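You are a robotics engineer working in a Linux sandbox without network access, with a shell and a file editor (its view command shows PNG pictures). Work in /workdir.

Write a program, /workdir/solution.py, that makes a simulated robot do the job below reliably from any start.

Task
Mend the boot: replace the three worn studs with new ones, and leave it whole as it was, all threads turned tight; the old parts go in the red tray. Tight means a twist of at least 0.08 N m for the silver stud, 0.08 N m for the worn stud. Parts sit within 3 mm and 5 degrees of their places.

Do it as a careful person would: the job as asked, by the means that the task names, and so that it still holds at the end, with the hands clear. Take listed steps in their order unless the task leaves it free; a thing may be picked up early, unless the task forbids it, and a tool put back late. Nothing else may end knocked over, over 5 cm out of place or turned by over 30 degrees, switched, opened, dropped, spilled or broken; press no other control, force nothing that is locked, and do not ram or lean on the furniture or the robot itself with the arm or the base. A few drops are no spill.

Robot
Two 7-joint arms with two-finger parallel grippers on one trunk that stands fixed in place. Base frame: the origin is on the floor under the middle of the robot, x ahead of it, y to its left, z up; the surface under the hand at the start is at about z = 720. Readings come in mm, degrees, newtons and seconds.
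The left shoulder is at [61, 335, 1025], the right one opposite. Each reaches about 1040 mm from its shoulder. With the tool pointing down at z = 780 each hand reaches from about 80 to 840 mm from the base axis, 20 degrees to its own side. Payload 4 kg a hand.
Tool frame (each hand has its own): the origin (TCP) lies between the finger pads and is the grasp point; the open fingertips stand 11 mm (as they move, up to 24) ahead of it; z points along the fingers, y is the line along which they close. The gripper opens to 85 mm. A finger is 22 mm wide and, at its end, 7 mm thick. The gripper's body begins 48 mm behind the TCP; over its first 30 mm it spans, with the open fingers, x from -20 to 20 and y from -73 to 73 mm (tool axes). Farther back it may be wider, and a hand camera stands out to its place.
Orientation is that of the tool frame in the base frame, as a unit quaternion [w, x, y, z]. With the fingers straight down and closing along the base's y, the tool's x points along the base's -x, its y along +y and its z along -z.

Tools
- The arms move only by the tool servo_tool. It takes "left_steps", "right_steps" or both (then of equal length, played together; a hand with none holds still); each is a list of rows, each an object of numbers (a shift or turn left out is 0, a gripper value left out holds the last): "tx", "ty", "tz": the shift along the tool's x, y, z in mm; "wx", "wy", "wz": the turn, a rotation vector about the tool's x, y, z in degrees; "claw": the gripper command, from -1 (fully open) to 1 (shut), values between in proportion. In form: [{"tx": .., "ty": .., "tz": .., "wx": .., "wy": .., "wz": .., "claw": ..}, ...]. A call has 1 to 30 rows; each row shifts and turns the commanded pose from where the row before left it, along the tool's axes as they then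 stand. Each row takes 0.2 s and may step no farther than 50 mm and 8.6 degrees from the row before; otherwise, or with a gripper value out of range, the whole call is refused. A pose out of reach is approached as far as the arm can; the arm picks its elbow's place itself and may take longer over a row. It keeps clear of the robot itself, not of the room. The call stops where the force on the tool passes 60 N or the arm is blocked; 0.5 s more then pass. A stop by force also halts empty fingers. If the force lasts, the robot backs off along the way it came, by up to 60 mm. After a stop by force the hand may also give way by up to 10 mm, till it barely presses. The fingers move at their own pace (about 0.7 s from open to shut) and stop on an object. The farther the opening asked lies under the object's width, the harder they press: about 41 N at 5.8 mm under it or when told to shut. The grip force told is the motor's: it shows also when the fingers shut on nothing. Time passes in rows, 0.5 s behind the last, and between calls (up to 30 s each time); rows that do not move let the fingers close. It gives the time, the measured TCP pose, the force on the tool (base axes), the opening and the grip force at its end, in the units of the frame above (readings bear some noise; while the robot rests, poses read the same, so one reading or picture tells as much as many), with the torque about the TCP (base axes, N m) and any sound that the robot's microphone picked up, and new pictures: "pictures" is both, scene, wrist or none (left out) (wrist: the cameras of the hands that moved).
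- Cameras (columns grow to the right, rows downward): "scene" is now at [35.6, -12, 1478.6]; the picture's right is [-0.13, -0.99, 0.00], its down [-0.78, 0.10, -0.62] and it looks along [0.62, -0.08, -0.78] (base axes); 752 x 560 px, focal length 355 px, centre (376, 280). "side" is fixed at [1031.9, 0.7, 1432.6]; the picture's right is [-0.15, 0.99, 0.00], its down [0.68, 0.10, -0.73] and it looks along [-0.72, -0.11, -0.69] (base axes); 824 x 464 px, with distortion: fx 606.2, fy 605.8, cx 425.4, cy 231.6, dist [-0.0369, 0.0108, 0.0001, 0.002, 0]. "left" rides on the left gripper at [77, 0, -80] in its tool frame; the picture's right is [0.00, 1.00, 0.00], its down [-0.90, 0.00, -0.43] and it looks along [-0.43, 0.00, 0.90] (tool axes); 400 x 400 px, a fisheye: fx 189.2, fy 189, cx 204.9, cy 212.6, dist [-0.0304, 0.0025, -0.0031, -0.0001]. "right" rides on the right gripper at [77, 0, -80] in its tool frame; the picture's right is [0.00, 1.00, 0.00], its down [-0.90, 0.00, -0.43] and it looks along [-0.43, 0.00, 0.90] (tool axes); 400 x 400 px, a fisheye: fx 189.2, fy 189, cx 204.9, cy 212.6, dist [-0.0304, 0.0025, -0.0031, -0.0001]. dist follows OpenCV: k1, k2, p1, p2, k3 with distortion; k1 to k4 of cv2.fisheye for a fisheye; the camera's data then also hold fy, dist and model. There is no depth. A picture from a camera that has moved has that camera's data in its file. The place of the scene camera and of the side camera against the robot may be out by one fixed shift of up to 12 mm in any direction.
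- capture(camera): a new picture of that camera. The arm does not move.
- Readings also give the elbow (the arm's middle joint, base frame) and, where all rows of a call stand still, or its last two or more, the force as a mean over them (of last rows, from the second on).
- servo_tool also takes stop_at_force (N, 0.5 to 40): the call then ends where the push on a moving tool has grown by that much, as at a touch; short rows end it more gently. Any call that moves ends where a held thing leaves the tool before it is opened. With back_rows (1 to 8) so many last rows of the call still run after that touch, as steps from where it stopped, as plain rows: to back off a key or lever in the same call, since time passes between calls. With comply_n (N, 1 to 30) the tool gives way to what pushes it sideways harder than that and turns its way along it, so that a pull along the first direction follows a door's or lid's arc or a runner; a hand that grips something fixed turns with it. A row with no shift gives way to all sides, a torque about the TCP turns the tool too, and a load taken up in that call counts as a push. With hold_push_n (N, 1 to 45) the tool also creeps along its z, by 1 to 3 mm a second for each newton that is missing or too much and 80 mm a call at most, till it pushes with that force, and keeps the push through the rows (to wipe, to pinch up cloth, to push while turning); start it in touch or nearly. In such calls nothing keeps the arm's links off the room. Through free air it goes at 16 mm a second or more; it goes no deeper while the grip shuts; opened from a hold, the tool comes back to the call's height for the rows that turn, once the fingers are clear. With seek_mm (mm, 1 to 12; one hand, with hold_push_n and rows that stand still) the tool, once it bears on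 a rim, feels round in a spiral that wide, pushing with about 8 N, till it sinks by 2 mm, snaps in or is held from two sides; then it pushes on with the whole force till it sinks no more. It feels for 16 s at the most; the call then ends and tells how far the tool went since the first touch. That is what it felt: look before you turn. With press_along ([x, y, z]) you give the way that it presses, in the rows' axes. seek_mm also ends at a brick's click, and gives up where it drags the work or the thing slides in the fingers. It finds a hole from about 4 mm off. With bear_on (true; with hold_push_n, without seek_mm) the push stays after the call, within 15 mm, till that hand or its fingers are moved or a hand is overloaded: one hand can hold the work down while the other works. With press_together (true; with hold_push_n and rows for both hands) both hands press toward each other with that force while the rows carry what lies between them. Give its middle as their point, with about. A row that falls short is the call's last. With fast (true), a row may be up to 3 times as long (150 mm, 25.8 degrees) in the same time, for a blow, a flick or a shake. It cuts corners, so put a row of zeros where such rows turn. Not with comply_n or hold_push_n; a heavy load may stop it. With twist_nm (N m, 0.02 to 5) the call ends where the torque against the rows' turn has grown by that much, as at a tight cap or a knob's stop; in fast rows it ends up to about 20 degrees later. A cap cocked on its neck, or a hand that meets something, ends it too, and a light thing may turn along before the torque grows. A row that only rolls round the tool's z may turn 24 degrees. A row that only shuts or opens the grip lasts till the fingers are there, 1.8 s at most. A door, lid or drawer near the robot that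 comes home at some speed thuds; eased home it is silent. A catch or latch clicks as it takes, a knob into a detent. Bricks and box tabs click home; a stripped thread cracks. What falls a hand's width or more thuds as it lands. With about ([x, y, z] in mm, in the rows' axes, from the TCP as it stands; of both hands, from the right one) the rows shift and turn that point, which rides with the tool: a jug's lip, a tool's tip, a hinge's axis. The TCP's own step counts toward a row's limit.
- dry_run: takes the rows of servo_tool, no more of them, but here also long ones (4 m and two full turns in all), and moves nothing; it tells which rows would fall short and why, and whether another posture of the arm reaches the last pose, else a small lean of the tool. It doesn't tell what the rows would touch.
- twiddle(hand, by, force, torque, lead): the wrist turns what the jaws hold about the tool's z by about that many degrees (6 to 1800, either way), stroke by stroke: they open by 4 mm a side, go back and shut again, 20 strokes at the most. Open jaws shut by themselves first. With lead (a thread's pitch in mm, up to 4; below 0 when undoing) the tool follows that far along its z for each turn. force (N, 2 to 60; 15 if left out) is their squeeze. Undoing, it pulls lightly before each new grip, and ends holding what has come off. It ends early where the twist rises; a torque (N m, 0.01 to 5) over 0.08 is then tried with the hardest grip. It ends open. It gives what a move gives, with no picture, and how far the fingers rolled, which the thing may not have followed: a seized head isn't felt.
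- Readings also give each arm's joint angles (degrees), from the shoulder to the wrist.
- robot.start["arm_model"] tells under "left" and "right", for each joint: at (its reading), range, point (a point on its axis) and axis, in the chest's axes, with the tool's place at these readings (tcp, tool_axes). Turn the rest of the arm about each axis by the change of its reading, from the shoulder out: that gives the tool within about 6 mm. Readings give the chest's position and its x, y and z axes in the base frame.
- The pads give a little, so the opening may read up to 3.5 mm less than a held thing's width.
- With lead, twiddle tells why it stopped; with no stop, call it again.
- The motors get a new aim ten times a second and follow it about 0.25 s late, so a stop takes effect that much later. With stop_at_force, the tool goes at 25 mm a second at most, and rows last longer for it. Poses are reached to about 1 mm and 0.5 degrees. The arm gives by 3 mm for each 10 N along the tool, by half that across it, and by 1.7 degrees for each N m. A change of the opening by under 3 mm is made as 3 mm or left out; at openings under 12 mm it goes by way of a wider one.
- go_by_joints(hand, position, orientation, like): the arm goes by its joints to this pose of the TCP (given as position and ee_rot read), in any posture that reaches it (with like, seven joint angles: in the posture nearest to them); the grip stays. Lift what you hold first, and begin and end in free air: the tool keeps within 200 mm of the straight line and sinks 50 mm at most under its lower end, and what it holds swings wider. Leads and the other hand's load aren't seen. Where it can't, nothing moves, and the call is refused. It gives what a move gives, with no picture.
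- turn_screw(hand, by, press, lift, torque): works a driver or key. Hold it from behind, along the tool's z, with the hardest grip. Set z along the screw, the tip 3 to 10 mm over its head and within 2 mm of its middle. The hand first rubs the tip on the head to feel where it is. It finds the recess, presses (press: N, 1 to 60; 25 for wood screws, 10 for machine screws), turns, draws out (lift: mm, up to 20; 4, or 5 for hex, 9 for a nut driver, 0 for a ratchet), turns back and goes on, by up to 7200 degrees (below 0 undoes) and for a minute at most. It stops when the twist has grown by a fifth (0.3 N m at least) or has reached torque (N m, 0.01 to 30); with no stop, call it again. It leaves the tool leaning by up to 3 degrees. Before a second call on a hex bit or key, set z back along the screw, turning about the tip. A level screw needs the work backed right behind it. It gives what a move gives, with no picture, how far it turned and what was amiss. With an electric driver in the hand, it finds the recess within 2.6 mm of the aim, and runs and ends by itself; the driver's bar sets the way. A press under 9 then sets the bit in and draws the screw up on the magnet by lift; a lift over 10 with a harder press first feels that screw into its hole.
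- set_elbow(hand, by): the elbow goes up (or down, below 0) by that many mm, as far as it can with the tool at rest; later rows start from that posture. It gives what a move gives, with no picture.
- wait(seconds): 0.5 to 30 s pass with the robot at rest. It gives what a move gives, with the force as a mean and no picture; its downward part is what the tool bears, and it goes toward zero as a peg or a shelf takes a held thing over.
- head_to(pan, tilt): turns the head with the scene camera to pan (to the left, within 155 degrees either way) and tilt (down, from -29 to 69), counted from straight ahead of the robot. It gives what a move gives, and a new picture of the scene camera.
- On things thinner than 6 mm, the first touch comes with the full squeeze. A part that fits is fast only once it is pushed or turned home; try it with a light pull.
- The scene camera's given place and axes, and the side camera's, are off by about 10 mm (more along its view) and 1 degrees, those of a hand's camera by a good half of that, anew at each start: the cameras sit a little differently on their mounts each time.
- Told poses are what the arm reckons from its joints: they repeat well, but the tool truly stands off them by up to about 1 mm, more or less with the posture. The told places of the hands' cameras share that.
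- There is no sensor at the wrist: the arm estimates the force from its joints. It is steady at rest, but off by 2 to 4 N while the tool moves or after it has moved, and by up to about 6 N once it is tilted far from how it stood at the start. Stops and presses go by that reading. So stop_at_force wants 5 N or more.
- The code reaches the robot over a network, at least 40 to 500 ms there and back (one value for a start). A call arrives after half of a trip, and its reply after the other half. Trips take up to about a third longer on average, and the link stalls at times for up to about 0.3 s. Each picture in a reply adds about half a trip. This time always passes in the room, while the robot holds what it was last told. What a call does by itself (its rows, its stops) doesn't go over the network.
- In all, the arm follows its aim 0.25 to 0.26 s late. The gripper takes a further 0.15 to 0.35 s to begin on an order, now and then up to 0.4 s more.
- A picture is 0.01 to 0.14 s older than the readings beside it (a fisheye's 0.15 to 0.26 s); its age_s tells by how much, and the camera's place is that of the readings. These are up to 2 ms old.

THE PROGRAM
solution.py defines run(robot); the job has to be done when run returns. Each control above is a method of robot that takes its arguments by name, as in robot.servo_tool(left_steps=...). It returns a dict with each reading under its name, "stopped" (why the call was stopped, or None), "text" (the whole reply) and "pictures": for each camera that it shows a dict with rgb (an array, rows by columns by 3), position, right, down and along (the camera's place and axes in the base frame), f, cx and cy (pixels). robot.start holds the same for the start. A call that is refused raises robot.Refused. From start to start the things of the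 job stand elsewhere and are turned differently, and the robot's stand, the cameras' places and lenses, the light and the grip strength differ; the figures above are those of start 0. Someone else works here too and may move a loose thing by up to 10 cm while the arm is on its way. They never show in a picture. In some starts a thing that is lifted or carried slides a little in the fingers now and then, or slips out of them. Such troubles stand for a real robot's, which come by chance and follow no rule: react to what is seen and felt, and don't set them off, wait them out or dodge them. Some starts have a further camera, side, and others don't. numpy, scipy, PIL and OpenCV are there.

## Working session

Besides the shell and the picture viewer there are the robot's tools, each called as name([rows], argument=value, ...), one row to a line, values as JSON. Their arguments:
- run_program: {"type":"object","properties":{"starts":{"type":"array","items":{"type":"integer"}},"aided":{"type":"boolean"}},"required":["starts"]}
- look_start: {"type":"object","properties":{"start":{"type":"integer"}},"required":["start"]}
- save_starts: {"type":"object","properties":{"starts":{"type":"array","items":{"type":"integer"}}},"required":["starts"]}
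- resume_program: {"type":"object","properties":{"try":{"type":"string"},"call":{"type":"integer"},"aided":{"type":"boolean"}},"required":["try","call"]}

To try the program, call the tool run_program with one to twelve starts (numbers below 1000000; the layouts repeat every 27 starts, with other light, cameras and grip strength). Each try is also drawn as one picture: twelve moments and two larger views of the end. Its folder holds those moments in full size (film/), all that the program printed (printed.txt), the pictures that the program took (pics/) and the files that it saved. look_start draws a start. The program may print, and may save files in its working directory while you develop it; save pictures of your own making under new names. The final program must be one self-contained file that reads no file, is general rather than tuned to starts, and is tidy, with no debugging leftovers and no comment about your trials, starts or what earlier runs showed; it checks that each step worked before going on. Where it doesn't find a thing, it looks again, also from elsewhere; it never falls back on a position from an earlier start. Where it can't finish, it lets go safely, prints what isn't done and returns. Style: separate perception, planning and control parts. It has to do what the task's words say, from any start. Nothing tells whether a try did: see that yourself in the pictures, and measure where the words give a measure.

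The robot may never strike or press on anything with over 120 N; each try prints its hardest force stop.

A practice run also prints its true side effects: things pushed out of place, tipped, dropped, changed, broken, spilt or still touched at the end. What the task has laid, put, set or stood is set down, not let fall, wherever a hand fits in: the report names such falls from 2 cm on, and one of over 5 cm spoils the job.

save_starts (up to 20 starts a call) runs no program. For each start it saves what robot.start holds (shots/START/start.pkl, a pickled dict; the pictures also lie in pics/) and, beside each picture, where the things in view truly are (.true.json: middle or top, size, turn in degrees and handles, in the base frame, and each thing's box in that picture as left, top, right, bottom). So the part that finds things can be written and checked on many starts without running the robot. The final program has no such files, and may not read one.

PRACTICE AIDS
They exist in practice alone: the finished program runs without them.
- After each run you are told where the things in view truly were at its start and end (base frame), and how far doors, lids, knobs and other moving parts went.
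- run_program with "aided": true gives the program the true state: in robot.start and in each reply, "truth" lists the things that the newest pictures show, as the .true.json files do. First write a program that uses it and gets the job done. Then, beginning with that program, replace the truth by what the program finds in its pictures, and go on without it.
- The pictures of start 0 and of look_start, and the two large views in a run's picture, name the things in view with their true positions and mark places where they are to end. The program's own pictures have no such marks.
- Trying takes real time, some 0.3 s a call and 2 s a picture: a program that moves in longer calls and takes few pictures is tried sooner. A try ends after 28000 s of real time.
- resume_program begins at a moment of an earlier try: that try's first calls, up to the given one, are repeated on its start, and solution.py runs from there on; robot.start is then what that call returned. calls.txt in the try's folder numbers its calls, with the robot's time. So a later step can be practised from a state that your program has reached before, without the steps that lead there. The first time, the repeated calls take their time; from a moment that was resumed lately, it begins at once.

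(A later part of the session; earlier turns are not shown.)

View /workdir/m1.png

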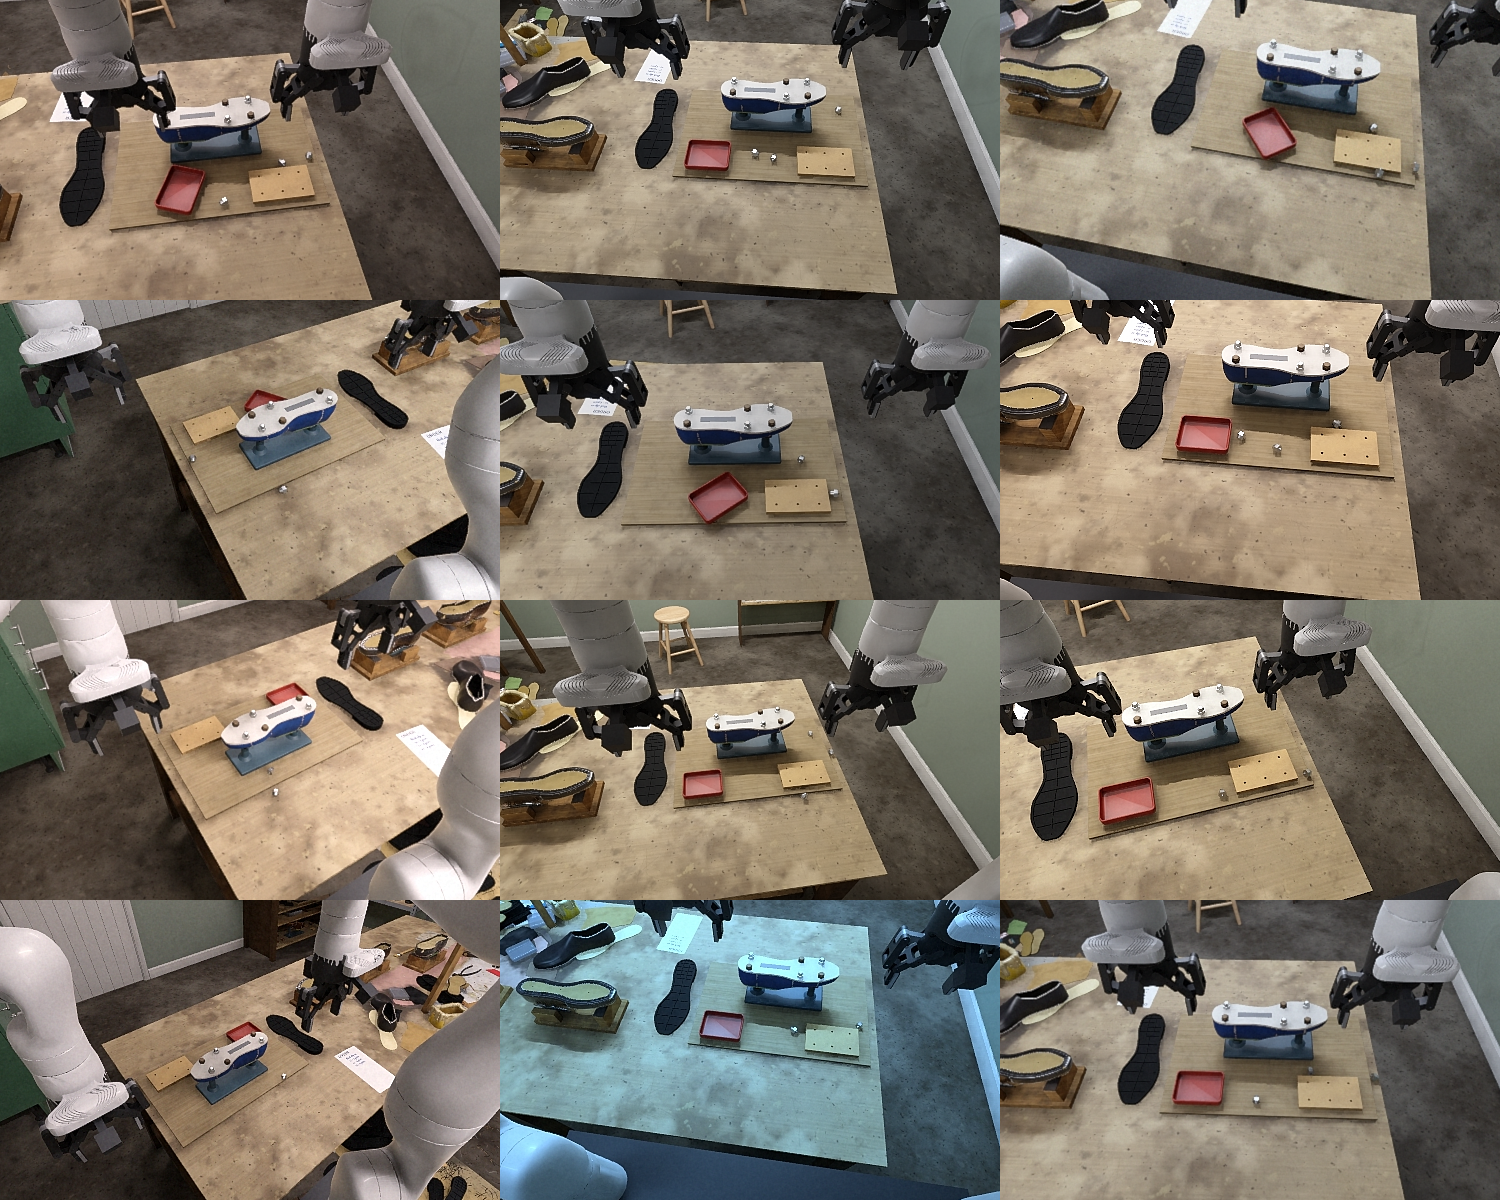

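View /workdir/m2.png

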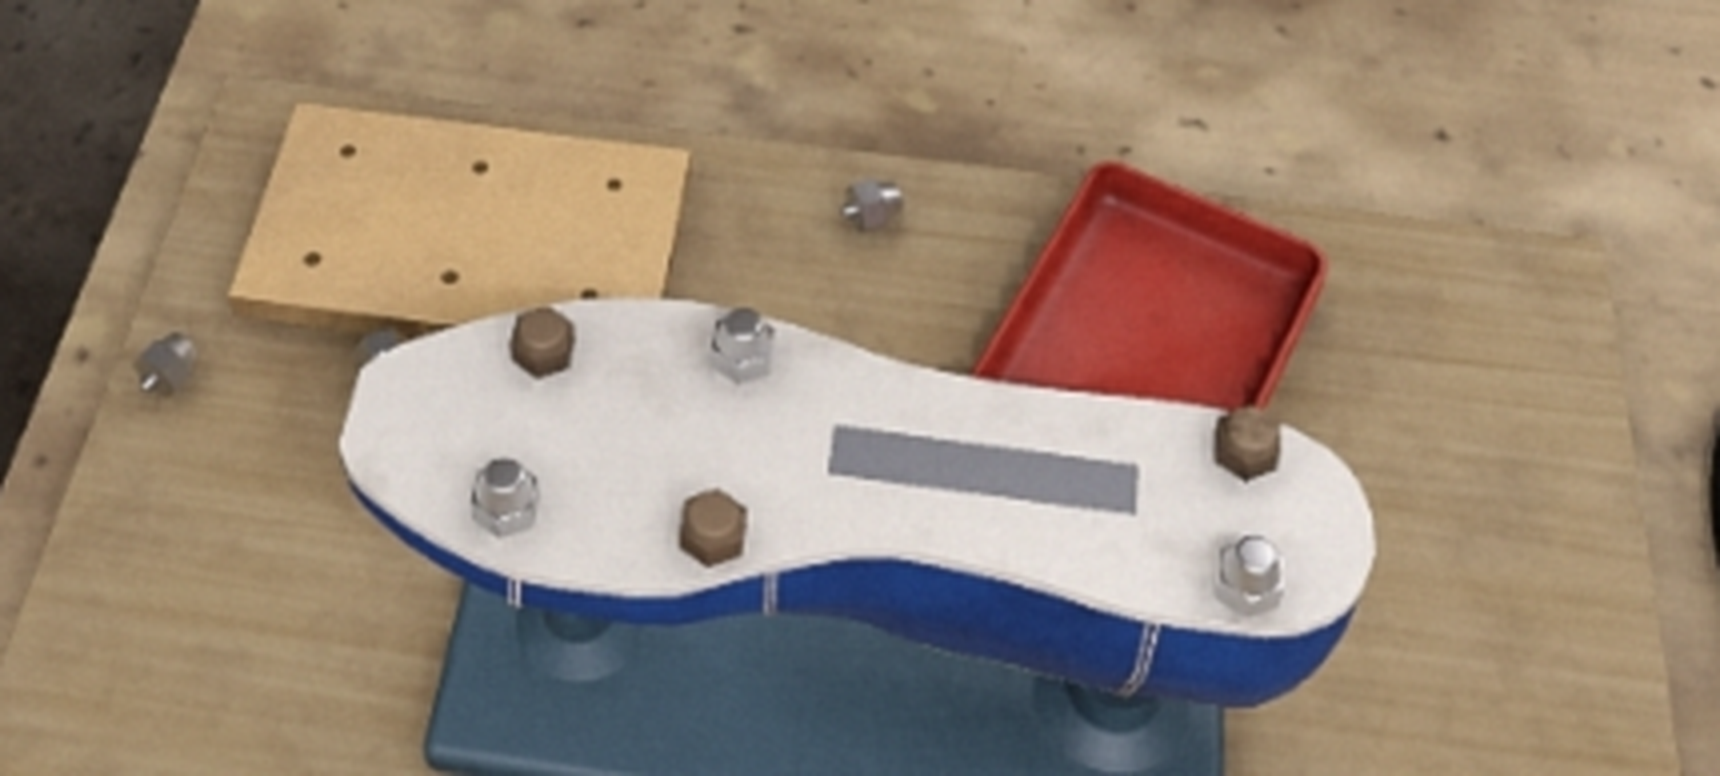

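```bash
cd /workdir; python3 -c "
import pickle, numpy as np
for n in range(27):
    s=pickle.load(open(f'shots/{n}/start.pkl','rb'))
    p=s['pictures']
    print(n,s['chest position'],s['chest axes'][0],s['arm_model']['right']['point'][1],[(c,p[c]['f'],p[c]['cx'],p[c]['cy'],p[c].get('model'),p[c]['rgb'].shape[:2]) for c in ('scene','left')], p['scene']['position'])
from PIL import Image
ims=[Image.open(f'shots/{n}/pics/000_scene.png') for n in (15,7)]+[Image.open(f'shots/{n}/pics/000_side.png') for n in (15,7)]
W=Image.new('RGB',(1648,1024))
for i,m in enumerate(ims): W.paste(m,((i%2)*824,(i//2)*560))
W.save('m1.png')
"
```

```text
0 [0.1, 0.1, 1024.9] [1.0, 0.0004, 0.0] [58.6, -335.2, 0.0] [('scene', 354.8, 376.0, 280.0, None, (560, 752)), ('left', 189.2, 204.9, 212.6, 'fisheye', (400, 400))] [  35.6  -12.  1478.6]
1 [0.0, 0.0, 1024.9] [1.0, 0.0004, 0.0] [59.9, -335.4, 0.0] [('scene', 323.4, 376.0, 280.0, None, (560, 752)), ('left', 189.2, 204.9, 212.6, 'fisheye', (400, 400))] [  31.7    5.9 1473.5]
2 [0.1, 0.0, 1024.8] [1.0, 0.0, 0.0] [58.3, -335.1, 0.0] [('scene', 368.8, 376.0, 280.0, None, (560, 752)), ('left', 189.2, 204.9, 212.6, 'fisheye', (400, 400))] [  25.2   13.8 1467.9]
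3 [0.1, -0.1, 1024.9] [1.0, -0.0002, 0.0] [58.1, -335.0, 0.0] [('scene', 367.8, 376.0, 280.0, None, (560, 752)), ('left', 189.2, 204.9, 212.6, 'fisheye', (400, 400))] [  30.1  -42.3 1483.2]
4 [-0.0, 0.1, 1024.8] [1.0, 0.0004, 0.0] [57.0, -334.5, 0.0] [('scene', 371.1, 376.0, 280.0, None, (560, 752)), ('left', 189.2, 204.9, 212.6, 'fisheye', (400, 400))] [  36.6   -2.1 1478.9]
5 [0.1, 0.1, 1024.6] [1.0, 0.0, 0.0] [58.1, -335.0, 0.0] [('scene', 385.1, 376.0, 280.0, None, (560, 752)), ('left', 189.2, 204.9, 212.6, 'fisheye', (400, 400))] [  27.7    9.  1469.7]
6 [-0.2, -0.1, 1024.6] [1.0, -0.0002, 0.0] [59.4, -335.3, 0.0] [('scene', 357.7, 376.0, 280.0, None, (560, 752)), ('left', 189.2, 204.9, 212.6, 'fisheye', (400, 400))] [  27.9  -48.3 1484.4]
7 [-0.0, -0.0, 1024.9] [1.0, 0.0004, 0.0] [64.5, -327.0, 0.0] [('scene', 284.3, 376.0, 280.0, None, (560, 752)), ('left', 189.2, 204.9, 212.6, 'fisheye', (400, 400))] [  39.1  -14.1 1483.4]
8 [0.1, -0.1, 1024.8] [1.0, 0.0004, 0.0] [58.1, -335.0, 0.0] [('scene', 370.4, 376.0, 280.0, None, (560, 752)), ('left', 189.2, 204.9, 212.6, 'fisheye', (400, 400))] [  30.8  -22.6 1475.5]
9 [-0.0, 0.1, 1024.9] [1.0, -0.0002, 0.0] [57.1, -334.5, 0.0] [('scene', 296.2, 376.0, 280.0, None, (560, 752)), ('left', 189.2, 204.9, 212.6, 'fisheye', (400, 400))] [  23.   -63.7 1491.2]
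10 [0.0, 0.1, 1024.7] [1.0, 0.0004, 0.0] [56.7, -334.3, 0.0] [('scene', 298.4, 376.0, 280.0, None, (560, 752)), ('left', 189.2, 204.9, 212.6, 'fisheye', (400, 400))] [  24.2   11.8 1466.7]
11 [-0.1, 0.1, 1024.7] [1.0, 0.0004, 0.0] [59.1, -335.3, 0.0] [('scene', 365.6, 376.0, 280.0, None, (560, 752)), ('left', 189.2, 204.9, 212.6, 'fisheye', (400, 400))] [  37.5    3.4 1480.2]
12 [0.0, -0.1, 1024.8] [1.0, 0.0004, 0.0] [56.7, -334.3, 0.0] [('scene', 326.8, 376.0, 280.0, None, (560, 752)), ('left', 189.2, 204.9, 212.6, 'fisheye', (400, 400))] [  33.6   10.4 1476.2]
13 [-0.1, -0.1, 1024.8] [1.0, 0.0, 0.0] [57.6, -334.8, 0.0] [('scene', 389.3, 376.0, 280.0, None, (560, 752)), ('left', 189.2, 204.9, 212.6, 'fisheye', (400, 400))] [  38.1  -10.3 1481.4]
14 [-0.1, 0.0, 1024.8] [1.0, 0.0004, 0.0] [57.7, -334.8, 0.0] [('scene', 342.2, 376.0, 280.0, None, (560, 752)), ('left', 189.2, 204.9, 212.6, 'fisheye', (400, 400))] [  24.5  -26.  1470.1]
15 [-0.1, 0.0, 1024.8] [1.0, -0.0002, 0.0] [64.9, -327.9, 0.0] [('scene', 318.4, 376.0, 280.0, None, (560, 752)), ('left', 189.2, 204.9, 212.6, 'fisheye', (400, 400))] [  42.9  -22.  1491.1]
16 [-0.1, 0.2, 1024.9] [1.0, 0.0004, 0.0] [57.7, -334.9, 0.0] [('scene', 365.7, 376.0, 280.0, None, (560, 752)), ('left', 189.2, 204.9, 212.6, 'fisheye', (400, 400))] [  30.6  -25.7 1476.2]
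17 [-0.0, -0.1, 1024.7] [1.0, 0.0004, 0.0] [56.6, -334.2, 0.0] [('scene', 319.7, 376.0, 280.0, None, (560, 752)), ('left', 189.2, 204.9, 212.6, 'fisheye', (400, 400))] [  37.1   -3.3 1479.6]
18 [0.1, 0.0, 1024.9] [1.0, 0.0, 0.0] [58.7, -335.2, 0.0] [('scene', 339.1, 376.0, 280.0, None, (560, 752)), ('left', 189.2, 204.9, 212.6, 'fisheye', (400, 400))] [  28.9  -45.5 1483.8]
19 [0.1, -0.1, 1024.7] [1.0, 0.0004, 0.0] [56.3, -333.9, 0.0] [('scene', 292.4, 376.0, 280.0, None, (560, 752)), ('left', 189.2, 204.9, 212.6, 'fisheye', (400, 400))] [  37.2   -1.9 1479.6]
20 [0.0, 0.1, 1024.9] [1.0, 0.0, 0.0] [58.1, -335.0, 0.0] [('scene', 345.6, 376.0, 280.0, None, (560, 752)), ('left', 189.2, 204.9, 212.6, 'fisheye', (400, 400))] [  33.6  -11.  1476.1]
21 [0.1, 0.1, 1024.7] [1.0, 0.0004, 0.0] [57.3, -334.7, 0.0] [('scene', 298.7, 376.0, 280.0, None, (560, 752)), ('left', 189.2, 204.9, 212.6, 'fisheye', (400, 400))] [  36.5  -32.3 1485.9]
22 [0.1, 0.1, 1024.7] [1.0, 0.0004, 0.0] [63.8, -333.8, 0.0] [('scene', 373.5, 376.0, 280.0, None, (560, 752)), ('left', 189.2, 204.9, 212.6, 'fisheye', (400, 400))] [  34.   -27.3 1480.7]
23 [0.0, 0.1, 1024.9] [1.0, 0.0004, 0.0] [56.6, -334.2, 0.0] [('scene', 318.9, 376.0, 280.0, None, (560, 752)), ('left', 189.2, 204.9, 212.6, 'fisheye', (400, 400))] [  36.3  -12.9 1479.6]
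24 [-0.0, 0.0, 1024.7] [1.0, 0.0, 0.0] [61.3, -335.2, 0.0] [('scene', 360.6, 376.0, 280.0, None, (560, 752)), ('left', 189.2, 204.9, 212.6, 'fisheye', (400, 400))] [  30.6  -43.2 1484.3]
25 [0.0, -0.1, 1024.9] [1.0, 0.0004, 0.0] [58.8, -335.2, 0.0] [('scene', 291.8, 376.0, 280.0, None, (560, 752)), ('left', 189.2, 204.9, 212.6, 'fisheye', (400, 400))] [  35.3   11.2 1478.1]
26 [0.1, -0.1, 1024.7] [1.0, 0.0, 0.0] [58.9, -335.3, 0.0] [('scene', 355.2, 376.0, 280.0, None, (560, 752)), ('left', 189.2, 204.9, 212.6, 'fisheye', (400, 400))] [  37.    11.9 1480.4]
```

View /workdir/m1.png

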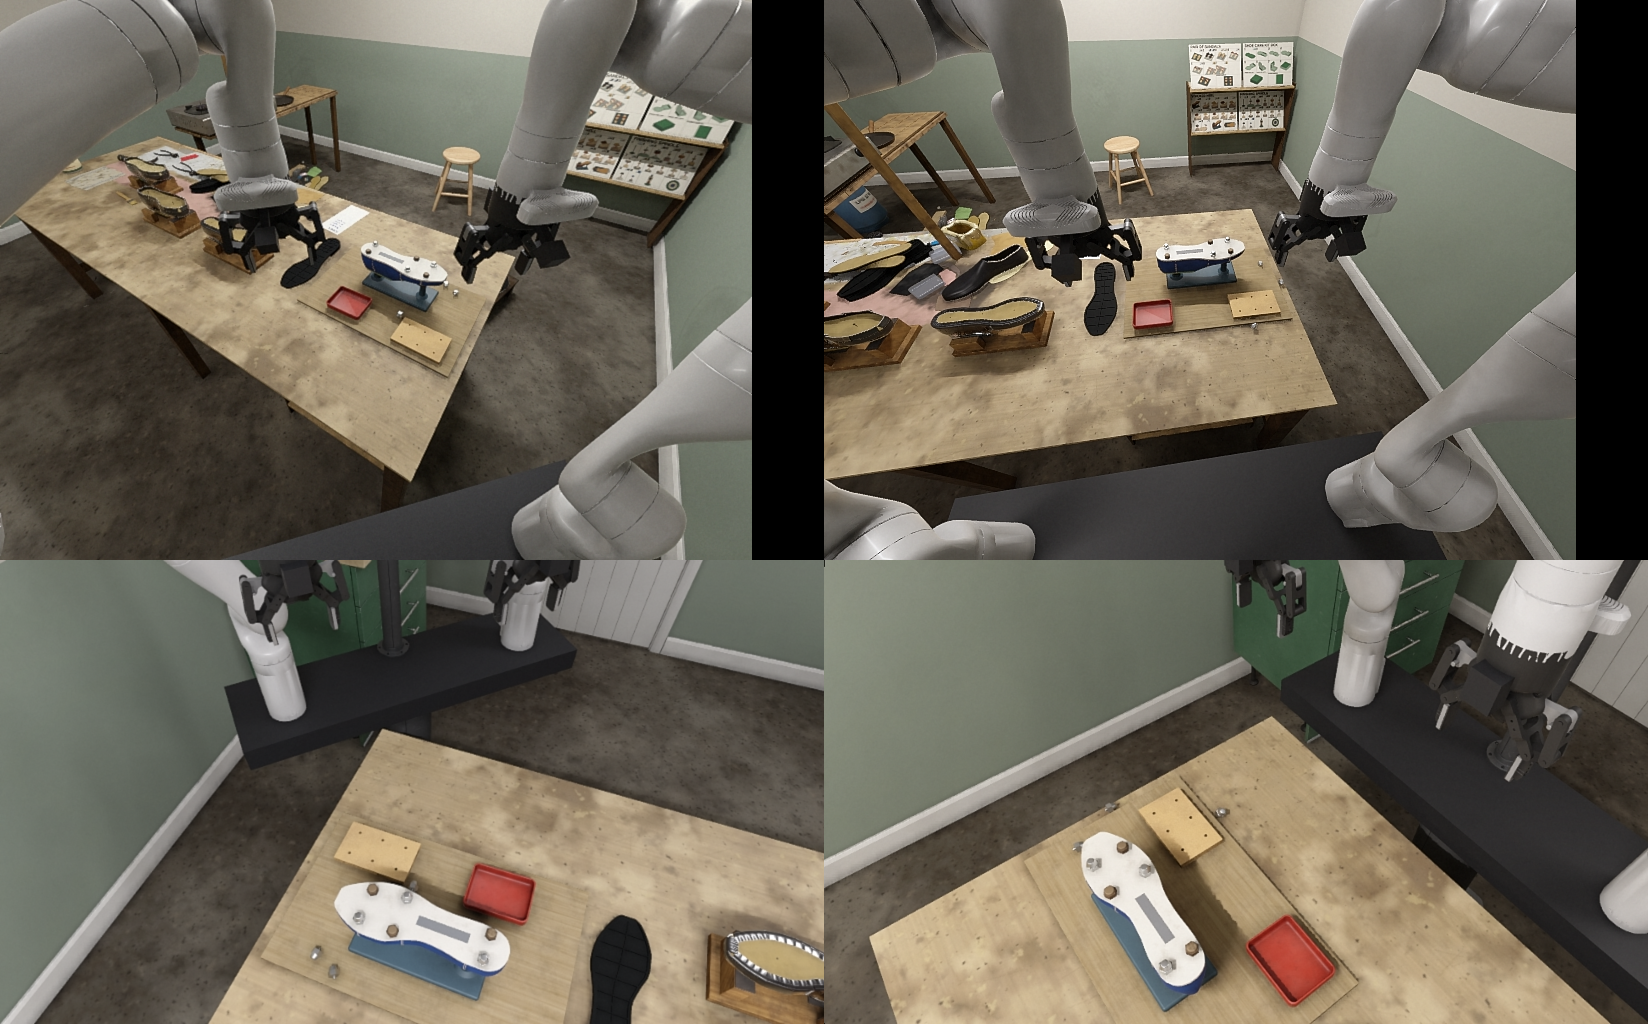

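```bash
mkdir -p /workdir/dev; cd /workdir; cat > dev/base.py <<'E'
import numpy as np, pickle, math
from scipy.spatial.transform import Rotation as Rot
def q2R(q): return Rot.from_quat([q[1],q[2],q[3],q[0]]).as_matrix()
def R2q(R):
    q=Rot.from_matrix(R).as_quat(); return [float(q[3]),float(q[0]),float(q[1]),float(q[2])]
def rv(v): return Rot.from_rotvec(np.radians(v)).as_matrix()
DOWN=np.diag([-1.,1,-1])
def down(yaw=0,lean=0): return rv([0,0,yaw])@DOWN@rv([0,lean,0])
class X:
    def __init__(s,robot):
        s.r=robot; s.last=robot.start; s.log=[]
    def pose(s,h): return np.array(s.last[h+'_position']),q2R(s.last[h+'_ee_rot'])
    def call(s,name,show=None,**k):
        o=getattr(s.r,name)(**k)
        if 'left_position' in o or 'right_position' in o: s.last={**s.last,**o}
        if show=='all': print(name,{a:b for a,b in k.items() if 'steps' not in a},'->',o['text'])
        elif show:
            h=show
            print(name,'t',o.get('time_s'),o.get(h+'_position'),'F',o.get(h+'_ft_force'),'M',o.get(h+'_moment'),'gap',o.get(h+'_finger_gap'),o.get(h+'_grip_force'),'J',o.get(h+'_joint angles'),'stop',o['stopped'],{a:b for a,b in o.items() if not a.startswith(('left','right','chest','head','time_s','text','pictures','truth','stopped','arm_model'))})
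        return o
    def rows(s,h,p,R,step=45,ang=8):
        p0,R0=s.pose(h); p=np.array(p,float)
        w=Rot.from_matrix(R0.T@R).as_rotvec(degrees=True)
        n=max(1,math.ceil(np.linalg.norm(p-p0)/step),math.ceil(np.linalg.norm(w)/ang))
        out=[]
        for i in range(n):
            t=(R0@rv(w*i/n)).T@(p-p0)/n
            out.append(dict(tx=float(t[0]),ty=float(t[1]),tz=float(t[2]),wx=float(w[0]/n),wy=float(w[1]/n),wz=float(w[2]/n)))
        return out
    def go(s,h,p,R,claw=None,step=45,show=True,**k):
        rows=s.rows(h,p,R,step)
        if claw is not None: rows[0]['claw']=claw
        for i in range(0,len(rows),30):
            o=s.call('servo_tool',show=h if show is True else show,**{h+'_steps':rows[i:i+30]},**k)
        return o
    def grip(s,h,claw,**k): return s.call('servo_tool',show=h,**{h+'_steps':[{'claw':claw}]},**k)
    def snap(s,h,tag):
        o=s.r.capture(camera=h)
        s.log.append(dict(tag=tag,cam=h,pic=o['pictures'][h],truth=o.get('truth'),state={k:v for k,v in s.last.items() if k not in('pictures','truth','text')}))
        return o
    def save(s): pickle.dump(s.log,open('log.pkl','wb'))
def claw(gap): return 1-2*gap/85
E
cat dev/base.py > solution.py; cat >> solution.py <<'E'
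def run(robot):
    x=X(robot); h='right'
    print(robot.start['truth'] if 0 else type(robot.start['truth']))
    try:
        x.go('left',[350,350,1100],down())
        o=x.go(h,[641,-107,950],down(),claw=claw(35),show='all')
        o=x.snap(h,'a'); print(o['text'], list(o))
        for yaw in (60,-60,-120):
            x.go(h,[641,-107,950],down(yaw)); x.snap(h,f'a{yaw}')
        x.go(h,[641,-107,900],down()); x.snap(h,'b')
        print(robot.dry_run(right_steps=[dict(tx=-100),dict(tx=-100)])['text'])
        x.go(h,[641,-107,880],down(),step=10)
        x.go(h,[641,-107,877],down(),step=10,stop_at_force=8); x.snap(h,'c')
        x.grip(h,claw(14)); x.snap(h,'d')
        for i in range(8):
            o=x.call('twiddle',show='all',hand=h,by=-360,lead=-0.8,force=30)
            o=x.snap(h,f'tw{i}')
            print([t for t in o['truth'] if t['name']=='worn stud'])
            if x.last['right_finger_gap']<20: break
        p,R=x.pose(h)
        x.go(h,p+[0,0,30],R); x.snap(h,'e')
    finally: x.save()
E
```

```text
(no output)
```

run_program(starts=[0], aided=true)

```text
start 0: the program ran to its end; ended at 221 s after 29 calls; force stops 0; side effects: stud worn is still touched; picture: runs/003_start0/film.png
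truly, at the start (base frame, mm): silver stud middle [590.0, -254.0, 737.0], turned 157.0 degrees; silver stud middle [686.0, 93.0, 858.0], turned -90.0 degrees; silver stud middle [634.0, -50.0, 858.0], turned -90.0 degrees; silver stud middle [575.0, -180.0, 737.0], turned 28.0 degrees; silver stud middle [482.0, -22.0, 737.0], turned 119.0 degrees; silver stud middle [693.0, -107.0, 858.0], turned -90.0 degrees; worn stud middle [644.0, 93.0, 856.0], turned -90.0 degrees; worn stud middle [693.0, -50.0, 856.0], turned -90.0 degrees; worn stud middle [641.0, -107.0, 856.0], turned -90.0 degrees; stud tray top [528.0, 79.0, 733.0], turned -21.0 degrees; red tray middle [528.0, 79.0, 740.0], turned -21.0 degrees; blue football boot middle [665.0, -15.0, 790.0], turned -90.0 degrees; stud changing board middle [615.0, -15.0, 730.0], turned -90.0 degrees; new rubber outsole middle [620.0, 320.0, 731.0], turned -180.0 degrees
truly, at the end (base frame, mm): silver stud middle [590.0, -254.0, 737.0], turned 157.0 degrees; silver stud middle [686.0, 93.0, 858.0], turned -90.0 degrees; silver stud middle [634.0, -50.0, 858.0], turned -90.0 degrees; silver stud middle [575.0, -180.0, 737.0], turned 28.0 degrees; silver stud middle [482.0, -22.0, 737.0], turned 119.0 degrees; silver stud middle [693.0, -107.0, 858.0], turned -90.0 degrees; worn stud middle [644.0, 93.0, 856.0], turned -90.0 degrees; worn stud middle [693.0, -50.0, 856.0], turned -90.0 degrees; worn stud middle [641.0, -107.0, 896.0], turned -90.0 degrees; stud tray top [528.0, 79.0, 733.0], turned -21.0 degrees; blue football boot middle [665.0, -15.0, 790.0], turned -90.0 degrees; stud changing board middle [615.0, -15.0, 730.0], turned -90.0 degrees; red tray middle [528.0, 79.0, 740.0], turned -21.0 degrees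; lasted black shoe middle [515.0, 590.0, 786.0], turned -90.0 degrees
ap: 85.1
left_grip_force: 0.0
left_joint angles: [-76.7, 29.4, -109.1, 97.9, 27.7, 92.3, 146.5]
left_elbow: [93.0, 528.9, 1394.1]
right_position: [640.3, -107.1, 880.8]
right_ee_rot: [-0.004, -0.002, 1.0, 0.004]
right_ft_force: [-0.1, -1.9, 2.2]
right_mean force: [-0.14, -1.87, 2.12]
right_moment: [0.28, 0.15, -0.09]
right_finger_gap: 25.7
right_grip_force: 0.0
right_joint angles: [5.4, 56.3, -39.3, 56.9, 32.2, 76.4, 141.9]
right_elbow: [407.0, -304.0, 1260.9]
chest position: [0.1, 0.1, 1024.9]
chest axes: [[1.0, 0.0, 0.0], [0.0, 1.0, 0.0], [0.0, 0.0, 1.0]]
head pan, tilt: [-7.5, 51.6]
fingers rolled: -360.0
strokes: 3
[{'name': 'worn stud', 'centre': [644.0, 93.0, 856.0], 'size': [17.0, 20.0, 18.0], 'yaw': -90.0, 'tilt': 0, 'foot_top_z': [847.0, 865.0]}, {'name': 'worn stud', 'centre': [693.0, -50.0, 856.0], 'size': [17.0, 20.0, 18.0], 'yaw': -90.0, 'tilt': 0, 'foot_top_z': [847.0, 865.0]}, {'name': 'worn stud', 'centre': [641.0, -107.0, 860.0], 'size': [17.0, 20.0, 18.0], 'yaw': -90.0, 'tilt': 0, 'foot_top_z': [851.0, 869.0]}]
twiddle {'hand': 'right', 'by': -360, 'lead': -0.8, 'force': 30} -> time_s: 219.5
left_position: [350.3, 349.7, 1100.3]
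left_ee_rot: [-0.001, 0.002, 1.0, 0.0]
left_ft_force: [0.9, -1.3, -0.7]
left_moment: [0.24, 0.04, -0.01]
left_finger_gap: 85.1
left_grip_force: 0.1
left_joint angles: [-76.7, 29.4, -109.1, 97.9, 27.7, 92.4, 146.4]
left_elbow: [93.0, 528.9, 1394.1]
right_position: [640.4, -107.2, 886.7]
right_ee_rot: [-0.005, -0.003, 1.0, 0.002]
right_ft_force: [-0.8, -0.3, 1.2]
right_moment: [0.08, 0.07, -0.05]
right_finger_gap: 16.8
right_grip_force: 41.0
right_joint angles: [6.2, 55.6, -37.5, 56.2, 30.6, 77.1, 142.9]
right_elbow: [404.1, -298.9, 1264.9]
chest position: [0.1, 0.1, 1024.9]
chest axes: [[1.0, 0.0, 0.0], [0.0, 1.0, 0.0], [0.0, 0.0, 1.0]]
head pan, tilt: [-7.5, 51.6]
fingers rolled: -360.0
strokes: 3
stopped: it has come off its thread and is still held
[{'name': 'worn stud', 'centre': [644.0, 93.0, 856.0], 'size': [17.0, 20.0, 18.0], 'yaw': -90.0, 'tilt': 0, 'foot_top_z': [847.0, 865.0]}, {'name': 'worn stud', 'centre': [693.0, -50.0, 856.0], 'size': [17.0, 20.0, 18.0], 'yaw': -90.0, 'tilt': 0, 'foot_top_z': [847.0, 865.0]}, {'name': 'worn stud', 'centre': [641.0, -107.0, 865.0], 'size': [17.0, 20.0, 18.0], 'yaw': -90.0, 'tilt': 1, 'foot_top_z': [856.0, 874.0]}]
servo_tool t 220.8 [640.6, -107.4, 916.7] F [0.3, 0.1, -0.2] M [0.04, 0.13, -0.03] gap 16.8 40.5 J [6.6, 54.2, -37.9, 53.2, 29.9, 81.1, 143.8] stop None {}
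```

```bash
cd /workdir; ls runs/003_start0 ; cat runs/003_start0/calls.txt | cut -c1-150; grep -v -E "^(left_|chest|head|right_elbow)" runs/003_start0/printed.txt | cut -c1-330 | head -70
cat > dev/mont.py <<'E'
import pickle,sys
from PIL import Image, ImageDraw
def montage(log,tags=None,box=None,scale=1,cols=4,out='/workdir/m1.png'):
    L=[e for e in log if tags is None or e['tag'] in tags]
    ims=[]
    for e in L:
        m=Image.fromarray(e['pic']['rgb'])
        if box: m=m.crop(box)
        m=m.resize((int(m.width*scale),int(m.height*scale)),Image.BICUBIC)
        ImageDraw.Draw(m).text((3,3),e['tag'],fill=(255,0,255)); ims.append(m)
    w,h=ims[0].size
    W=Image.new('RGB',(w*cols,h*((len(ims)+cols-1)//cols)))
    for i,m in enumerate(ims): W.paste(m,((i%cols)*w,(i//cols)*h))
    W.save(out)
E
python3 -c "
import sys;sys.path.insert(0,'dev')
from mont import *
L=pickle.load(open('runs/003_start0/log.pkl','rb'))
montage(L,['a','a60','a-120','b','d','e'],scale=1.3,cols=3)"
```

```text
calls.txt
film
film.png
log.pkl
pics
printed.txt
solution.py
1 3.7 s servo_tool
2 5.6 s servo_tool
3 5.8 s capture
4 9.0 s servo_tool
5 9.3 s capture
6 13.1 s servo_tool
7 13.3 s capture
8 15.8 s servo_tool
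9 16.0 s capture
10 19.9 s servo_tool
11 20.1 s capture
12 20.4 s dry_run
13 21.7 s servo_tool
14 22.7 s servo_tool
15 22.9 s capture
16 25.0 s servo_tool
17 25.2 s capture
18 70.5 s twiddle
19 70.7 s capture
20 107.6 s twiddle
21 107.9 s capture
22 145.6 s twiddle
23 145.9 s capture
24 183.4 s twiddle
25 183.7 s capture
26 219.5 s twiddle
27 219.8 s capture
28 220.8 s servo_tool
29 221.1 s capture
<class 'list'>
servo_tool t 3.7 [349.7, 350.1, 1100.3] F [0.0, -1.1, 0.0] M [0.13, -0.1, -0.03] gap 85.1 0.1 J [-77.2, 29.3, -109.3, 98.0, 27.5, 92.1, 146.7] stop None {}
servo_tool {} -> time_s: 5.6
right_position: [640.9, -107.3, 949.6]
right_ee_rot: [-0.002, 0.0, 1.0, -0.003]
right_ft_force: [-2.7, -0.9, 2.2]
right_moment: [0.05, -0.37, -0.07]
right_finger_gap: 34.6
right_grip_force: 0.1
right_joint angles: [6.8, 53.4, -40.7, 49.4, 31.7, 86.1, 143.5]
right joints allow a turn about the tool's z of: [350.0, -40.0]
taken ['stopped', 'text', 'taken', 'truth', 'pictures']
servo_tool t 9.0 [640.4, -108.3, 949.6] F [-0.4, 0.5, 1.8] M [-0.04, 0.04, -0.04] gap 34.6 0.0 J [0.5, 75.9, -107.5, 50.4, 89.8, 112.1, 175.3] stop None {}
servo_tool t 13.1 [641.5, -107.2, 949.7] F [0.5, -1.0, 2.2] M [0.07, 0.21, -0.19] gap 34.6 0.1 J [-0.6, 67.0, -84.4, 49.5, 68.7, 100.5, 70.1] stop None {}
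servo_tool t 15.8 [640.4, -107.2, 950.1] F [0.3, -1.0, 2.1] M [0.05, 0.19, -0.07] gap 34.6 0.1 J [-0.1, 64.6, -78.1, 49.4, 63.2, 98.0, 11.6] stop None {}
servo_tool t 19.9 [641.0, -107.9, 900.1] F [-1.4, 0.6, 2.5] M [0.09, -0.23, 0.08] gap 34.6 0.0 J [-2.7, 72.8, -88.9, 55.8, 75.2, 98.4, 126.0] stop None {}
right hand would fall short: row 2 (row 2: joint 4 at its end (1 is at the shoulder); short by 102.0 mm and 0.0 degrees; no clear posture reaches the last pose from here; it does with the tool turned by [0.0, -30.0, 0.0] degrees about the base axes)
servo_tool t 21.7 [640.7, -106.4, 880.2] F [0.0, -1.5, 2.4] M [0.34, 0.2, 0.02] gap 34.6 0.1 J [-2.5, 74.1, -87.6, 56.3, 75.4, 97.1, 125.5] stop None {}
servo_tool t 22.7 [640.6, -107.2, 876.8] F [-0.9, -0.7, 2.6] M [0.18, -0.1, 0.01] gap 34.6 0.1 J [-2.7, 74.3, -87.5, 56.7, 75.5, 96.8, 125.9] stop None {}
servo_tool t 25.0 [640.7, -106.9, 877.1] F [-1.2, -1.0, 2.6] M [0.2, -0.09, 0.02] gap 16.8 12.1 J [-2.7, 74.3, -87.5, 56.7, 75.5, 96.8, 125.9] stop None {}
twiddle {'hand': 'right', 'by': -360, 'lead': -0.8, 'force': 30} -> time_s: 70.5
right_position: [640.6, -107.1, 877.3]
right_ee_rot: [0.001, 0.0, 1.0, 0.002]
right_ft_force: [-0.5, 0.5, 0.7]
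right_mean force: [-0.5, 0.52, 0.73]
right_moment: [-0.07, -0.02, -0.07]
right_finger_gap: 25.7
right_grip_force: 0.1
right_joint angles: [-0.8, 63.4, -62.1, 57.7, 52.6, 83.1, 132.1]
fingers rolled: -360.0
strokes: 4
[{'name': 'worn stud', 'centre': [644.0, 93.0, 856.0], 'size': [17.0, 20.0, 18.0], 'yaw': -90.0, 'tilt': 0, 'foot_top_z': [847.0, 865.0]}, {'name': 'worn stud', 'centre': [693.0, -50.0, 856.0], 'size': [17.0, 20.0, 18.0], 'yaw': -90.0, 'tilt': 0, 'foot_top_z': [847.0, 865.0]}, {'name': 'worn stud', 'centre': [641.0, -107.0, 857.
twiddle {'hand': 'right', 'by': -360, 'lead': -0.8, 'force': 30} -> time_s: 107.6
right_position: [640.9, -107.4, 878.6]
right_ee_rot: [-0.002, -0.003, 1.0, 0.005]
right_ft_force: [-0.9, -1.5, 2.2]
right_mean force: [-0.94, -1.42, 2.17]
right_moment: [0.34, 0.04, -0.04]
right_finger_gap: 25.7
right_grip_force: 0.1
right_joint angles: [2.2, 59.1, -49.2, 57.3, 40.9, 78.6, 137.8]
fingers rolled: -360.0
strokes: 3
[{'name': 'worn stud', 'centre': [644.0, 93.0, 856.0], 'size': [17.0, 20.0, 18.0], 'yaw': -90.0, 'tilt': 0, 'foot_top_z': [847.0, 865.0]}, {'name': 'worn stud', 'centre': [693.0, -50.0, 856.0], 'size': [17.0, 20.0, 18.0], 'yaw': -90.0, 'tilt': 0, 'foot_top_z': [847.0, 865.0]}, {'name': 'worn stud', 'centre': [641.0, -107.0, 858.
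twiddle {'hand': 'right', 'by': -360, 'lead': -0.8, 'force': 30} -> time_s: 145.6
right_position: [640.3, -107.2, 879.5]
right_ee_rot: [-0.004, -0.002, 1.0, 0.004]
right_ft_force: [-0.1, -1.6, 3.1]
right_mean force: [-0.09, -1.61, 3.14]
right_moment: [0.31, -0.02, 0.08]
right_finger_gap: 25.7
right_grip_force: 0.1
right_joint angles: [4.1, 57.2, -42.7, 57.3, 35.1, 76.9, 140.3]
fingers rolled: -360.0
strokes: 3
[{'name': 'worn stud', 'centre': [644.0, 93.0, 856.0], 'size': [17.0, 20.0, 18.0], 'yaw': -90.0, 'tilt': 0, 'foot_top_z': [847.0, 865.0]}, {'name': 'worn stud', 'centre': [693.0, -50.0, 856.0], 'size': [17.0, 20.0, 18.0], 'yaw': -90.0, 'tilt': 0, 'foot_top_z': [847.0, 865.0]}, {'name': 'worn stud', 'centre': [641.0, -107.0, 859.
twiddle {'hand': 'right', 'by': -360, 'lead': -0.8, 'force': 30} -> time_s: 183.4
right_position: [640.3, -107.1, 880.8]
right_ee_rot: [-0.004, -0.002, 1.0, 0.004]
right_ft_force: [-0.1, -1.9, 2.2]
right_mean force: [-0.14, -1.87, 2.12]
right_moment: [0.28, 0.15, -0.09]
right_finger_gap: 25.7
right_grip_force: 0.0
right_joint angles: [5.4, 56.3, -39.3, 56.9, 32.2, 76.4, 141.9]
fingers rolled: -360.0
strokes: 3
[{'name': 'worn stud', 'centre': [644.0, 93.0, 856.0], 'size': [17.0, 20.0, 18.0], 'yaw': -90.0, 'tilt': 0, 'foot_top_z': [847.0, 865.0]}, {'name': 'worn stud', 'centre': [693.0, -50.0, 856.0], 'size': [17.0, 20.0, 18.0], 'yaw': -90.0, 'tilt': 0, 'foot_top_z': [847.0, 865.0]}, {'name': 'worn stud', 'centre': [641.0, -107.0, 860.
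twiddle {'hand': 'right', 'by': -360, 'lead': -0.8, 'force': 30} -> time_s: 219.5
right_position: [640.4, -107.2, 886.7]
```

View /workdir/m1.png

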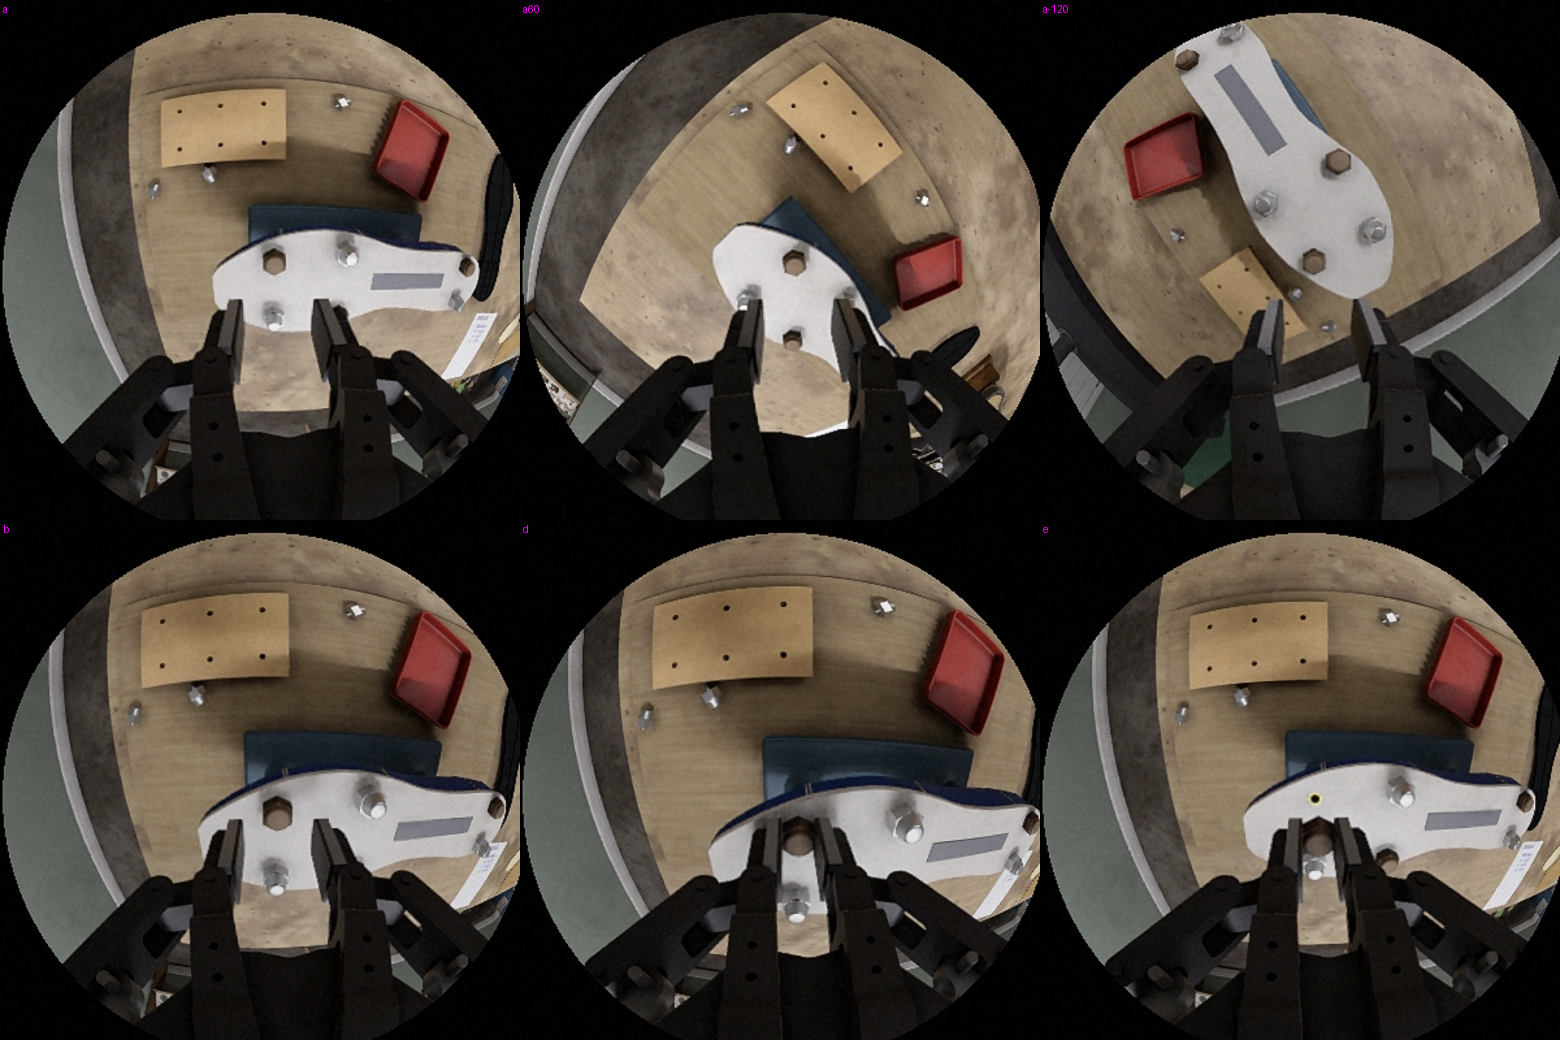

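```bash
cd /workdir; cat > dev/cam.py <<'E'
import numpy as np
def proj(pic,P):
    P=np.atleast_2d(P)-pic['position']
    x=P@pic['right'];y=P@pic['down'];z=P@pic['along']
    if pic.get('model')=='fisheye':
        r=np.hypot(x,y)+1e-12;t=np.arctan2(r,z);k=pic['dist']
        td=t*(1+k[0]*t**2+k[1]*t**4+k[2]*t**6+k[3]*t**8)
        return np.c_[pic['cx']+pic['f']*td*x/r,pic['cy']+pic['fy']*td*y/r]
    return np.c_[pic['cx']+pic['f']*x/z,pic['cy']+pic['f']*y/z]
def ray(pic,uv):
    uv=np.atleast_2d(uv).astype(float)
    a=(uv[:,0]-pic['cx'])/pic['f'];b=(uv[:,1]-pic['cy'])/pic.get('fy',pic['f'])
    if pic.get('model')=='fisheye':
        td=np.hypot(a,b)+1e-12;t=td.copy();k=pic['dist']
        for _ in range(10): t=td/(1+k[0]*t**2+k[1]*t**4+k[2]*t**6+k[3]*t**8)
        d=np.c_[np.sin(t)*a/td,np.sin(t)*b/td,np.cos(t)]
    else:
        d=np.c_[a,b,np.ones(len(a))];d/=np.linalg.norm(d,axis=1)[:,None]
    return d@np.array([pic['right'],pic['down'],pic['along']])
def onz(pic,uv,z):
    d=ray(pic,uv);return pic['position']+d*((z-pic['position'][2])/d[:,2])[:,None]
E
python3 -c "
import sys;sys.path.insert(0,'dev')
from mont import *
from cam import *
import cv2
L=pickle.load(open('runs/003_start0/log.pkl','rb'))
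D={e['tag']:e['pic'] for e in L}
# ortho views
def ortho(p,z,x0,x1,y0,y1,s):
    xs=np.arange(x0,x1,1/s);ys=np.arange(y0,y1,1/s)
    Y,X=np.meshgrid(ys,xs)
    uv=proj(p,np.c_[X.ravel(),Y.ravel(),np.full(X.size,z)]).reshape(*X.shape,2).astype('f4')
    return cv2.remap(p['rgb'],uv[...,0],uv[...,1],cv2.INTER_CUBIC)
a=np.hstack([ortho(D[t],741,440,620,-290,-90,3) for t in ('d','a60','a-120')])
b=np.hstack([ortho(D[t],852,600,720,-150,-30,5) for t in ('e','a60','a-120')])
Image.fromarray(np.vstack([a,b])).save('m1.png')
"
```

```text
(no output)
```

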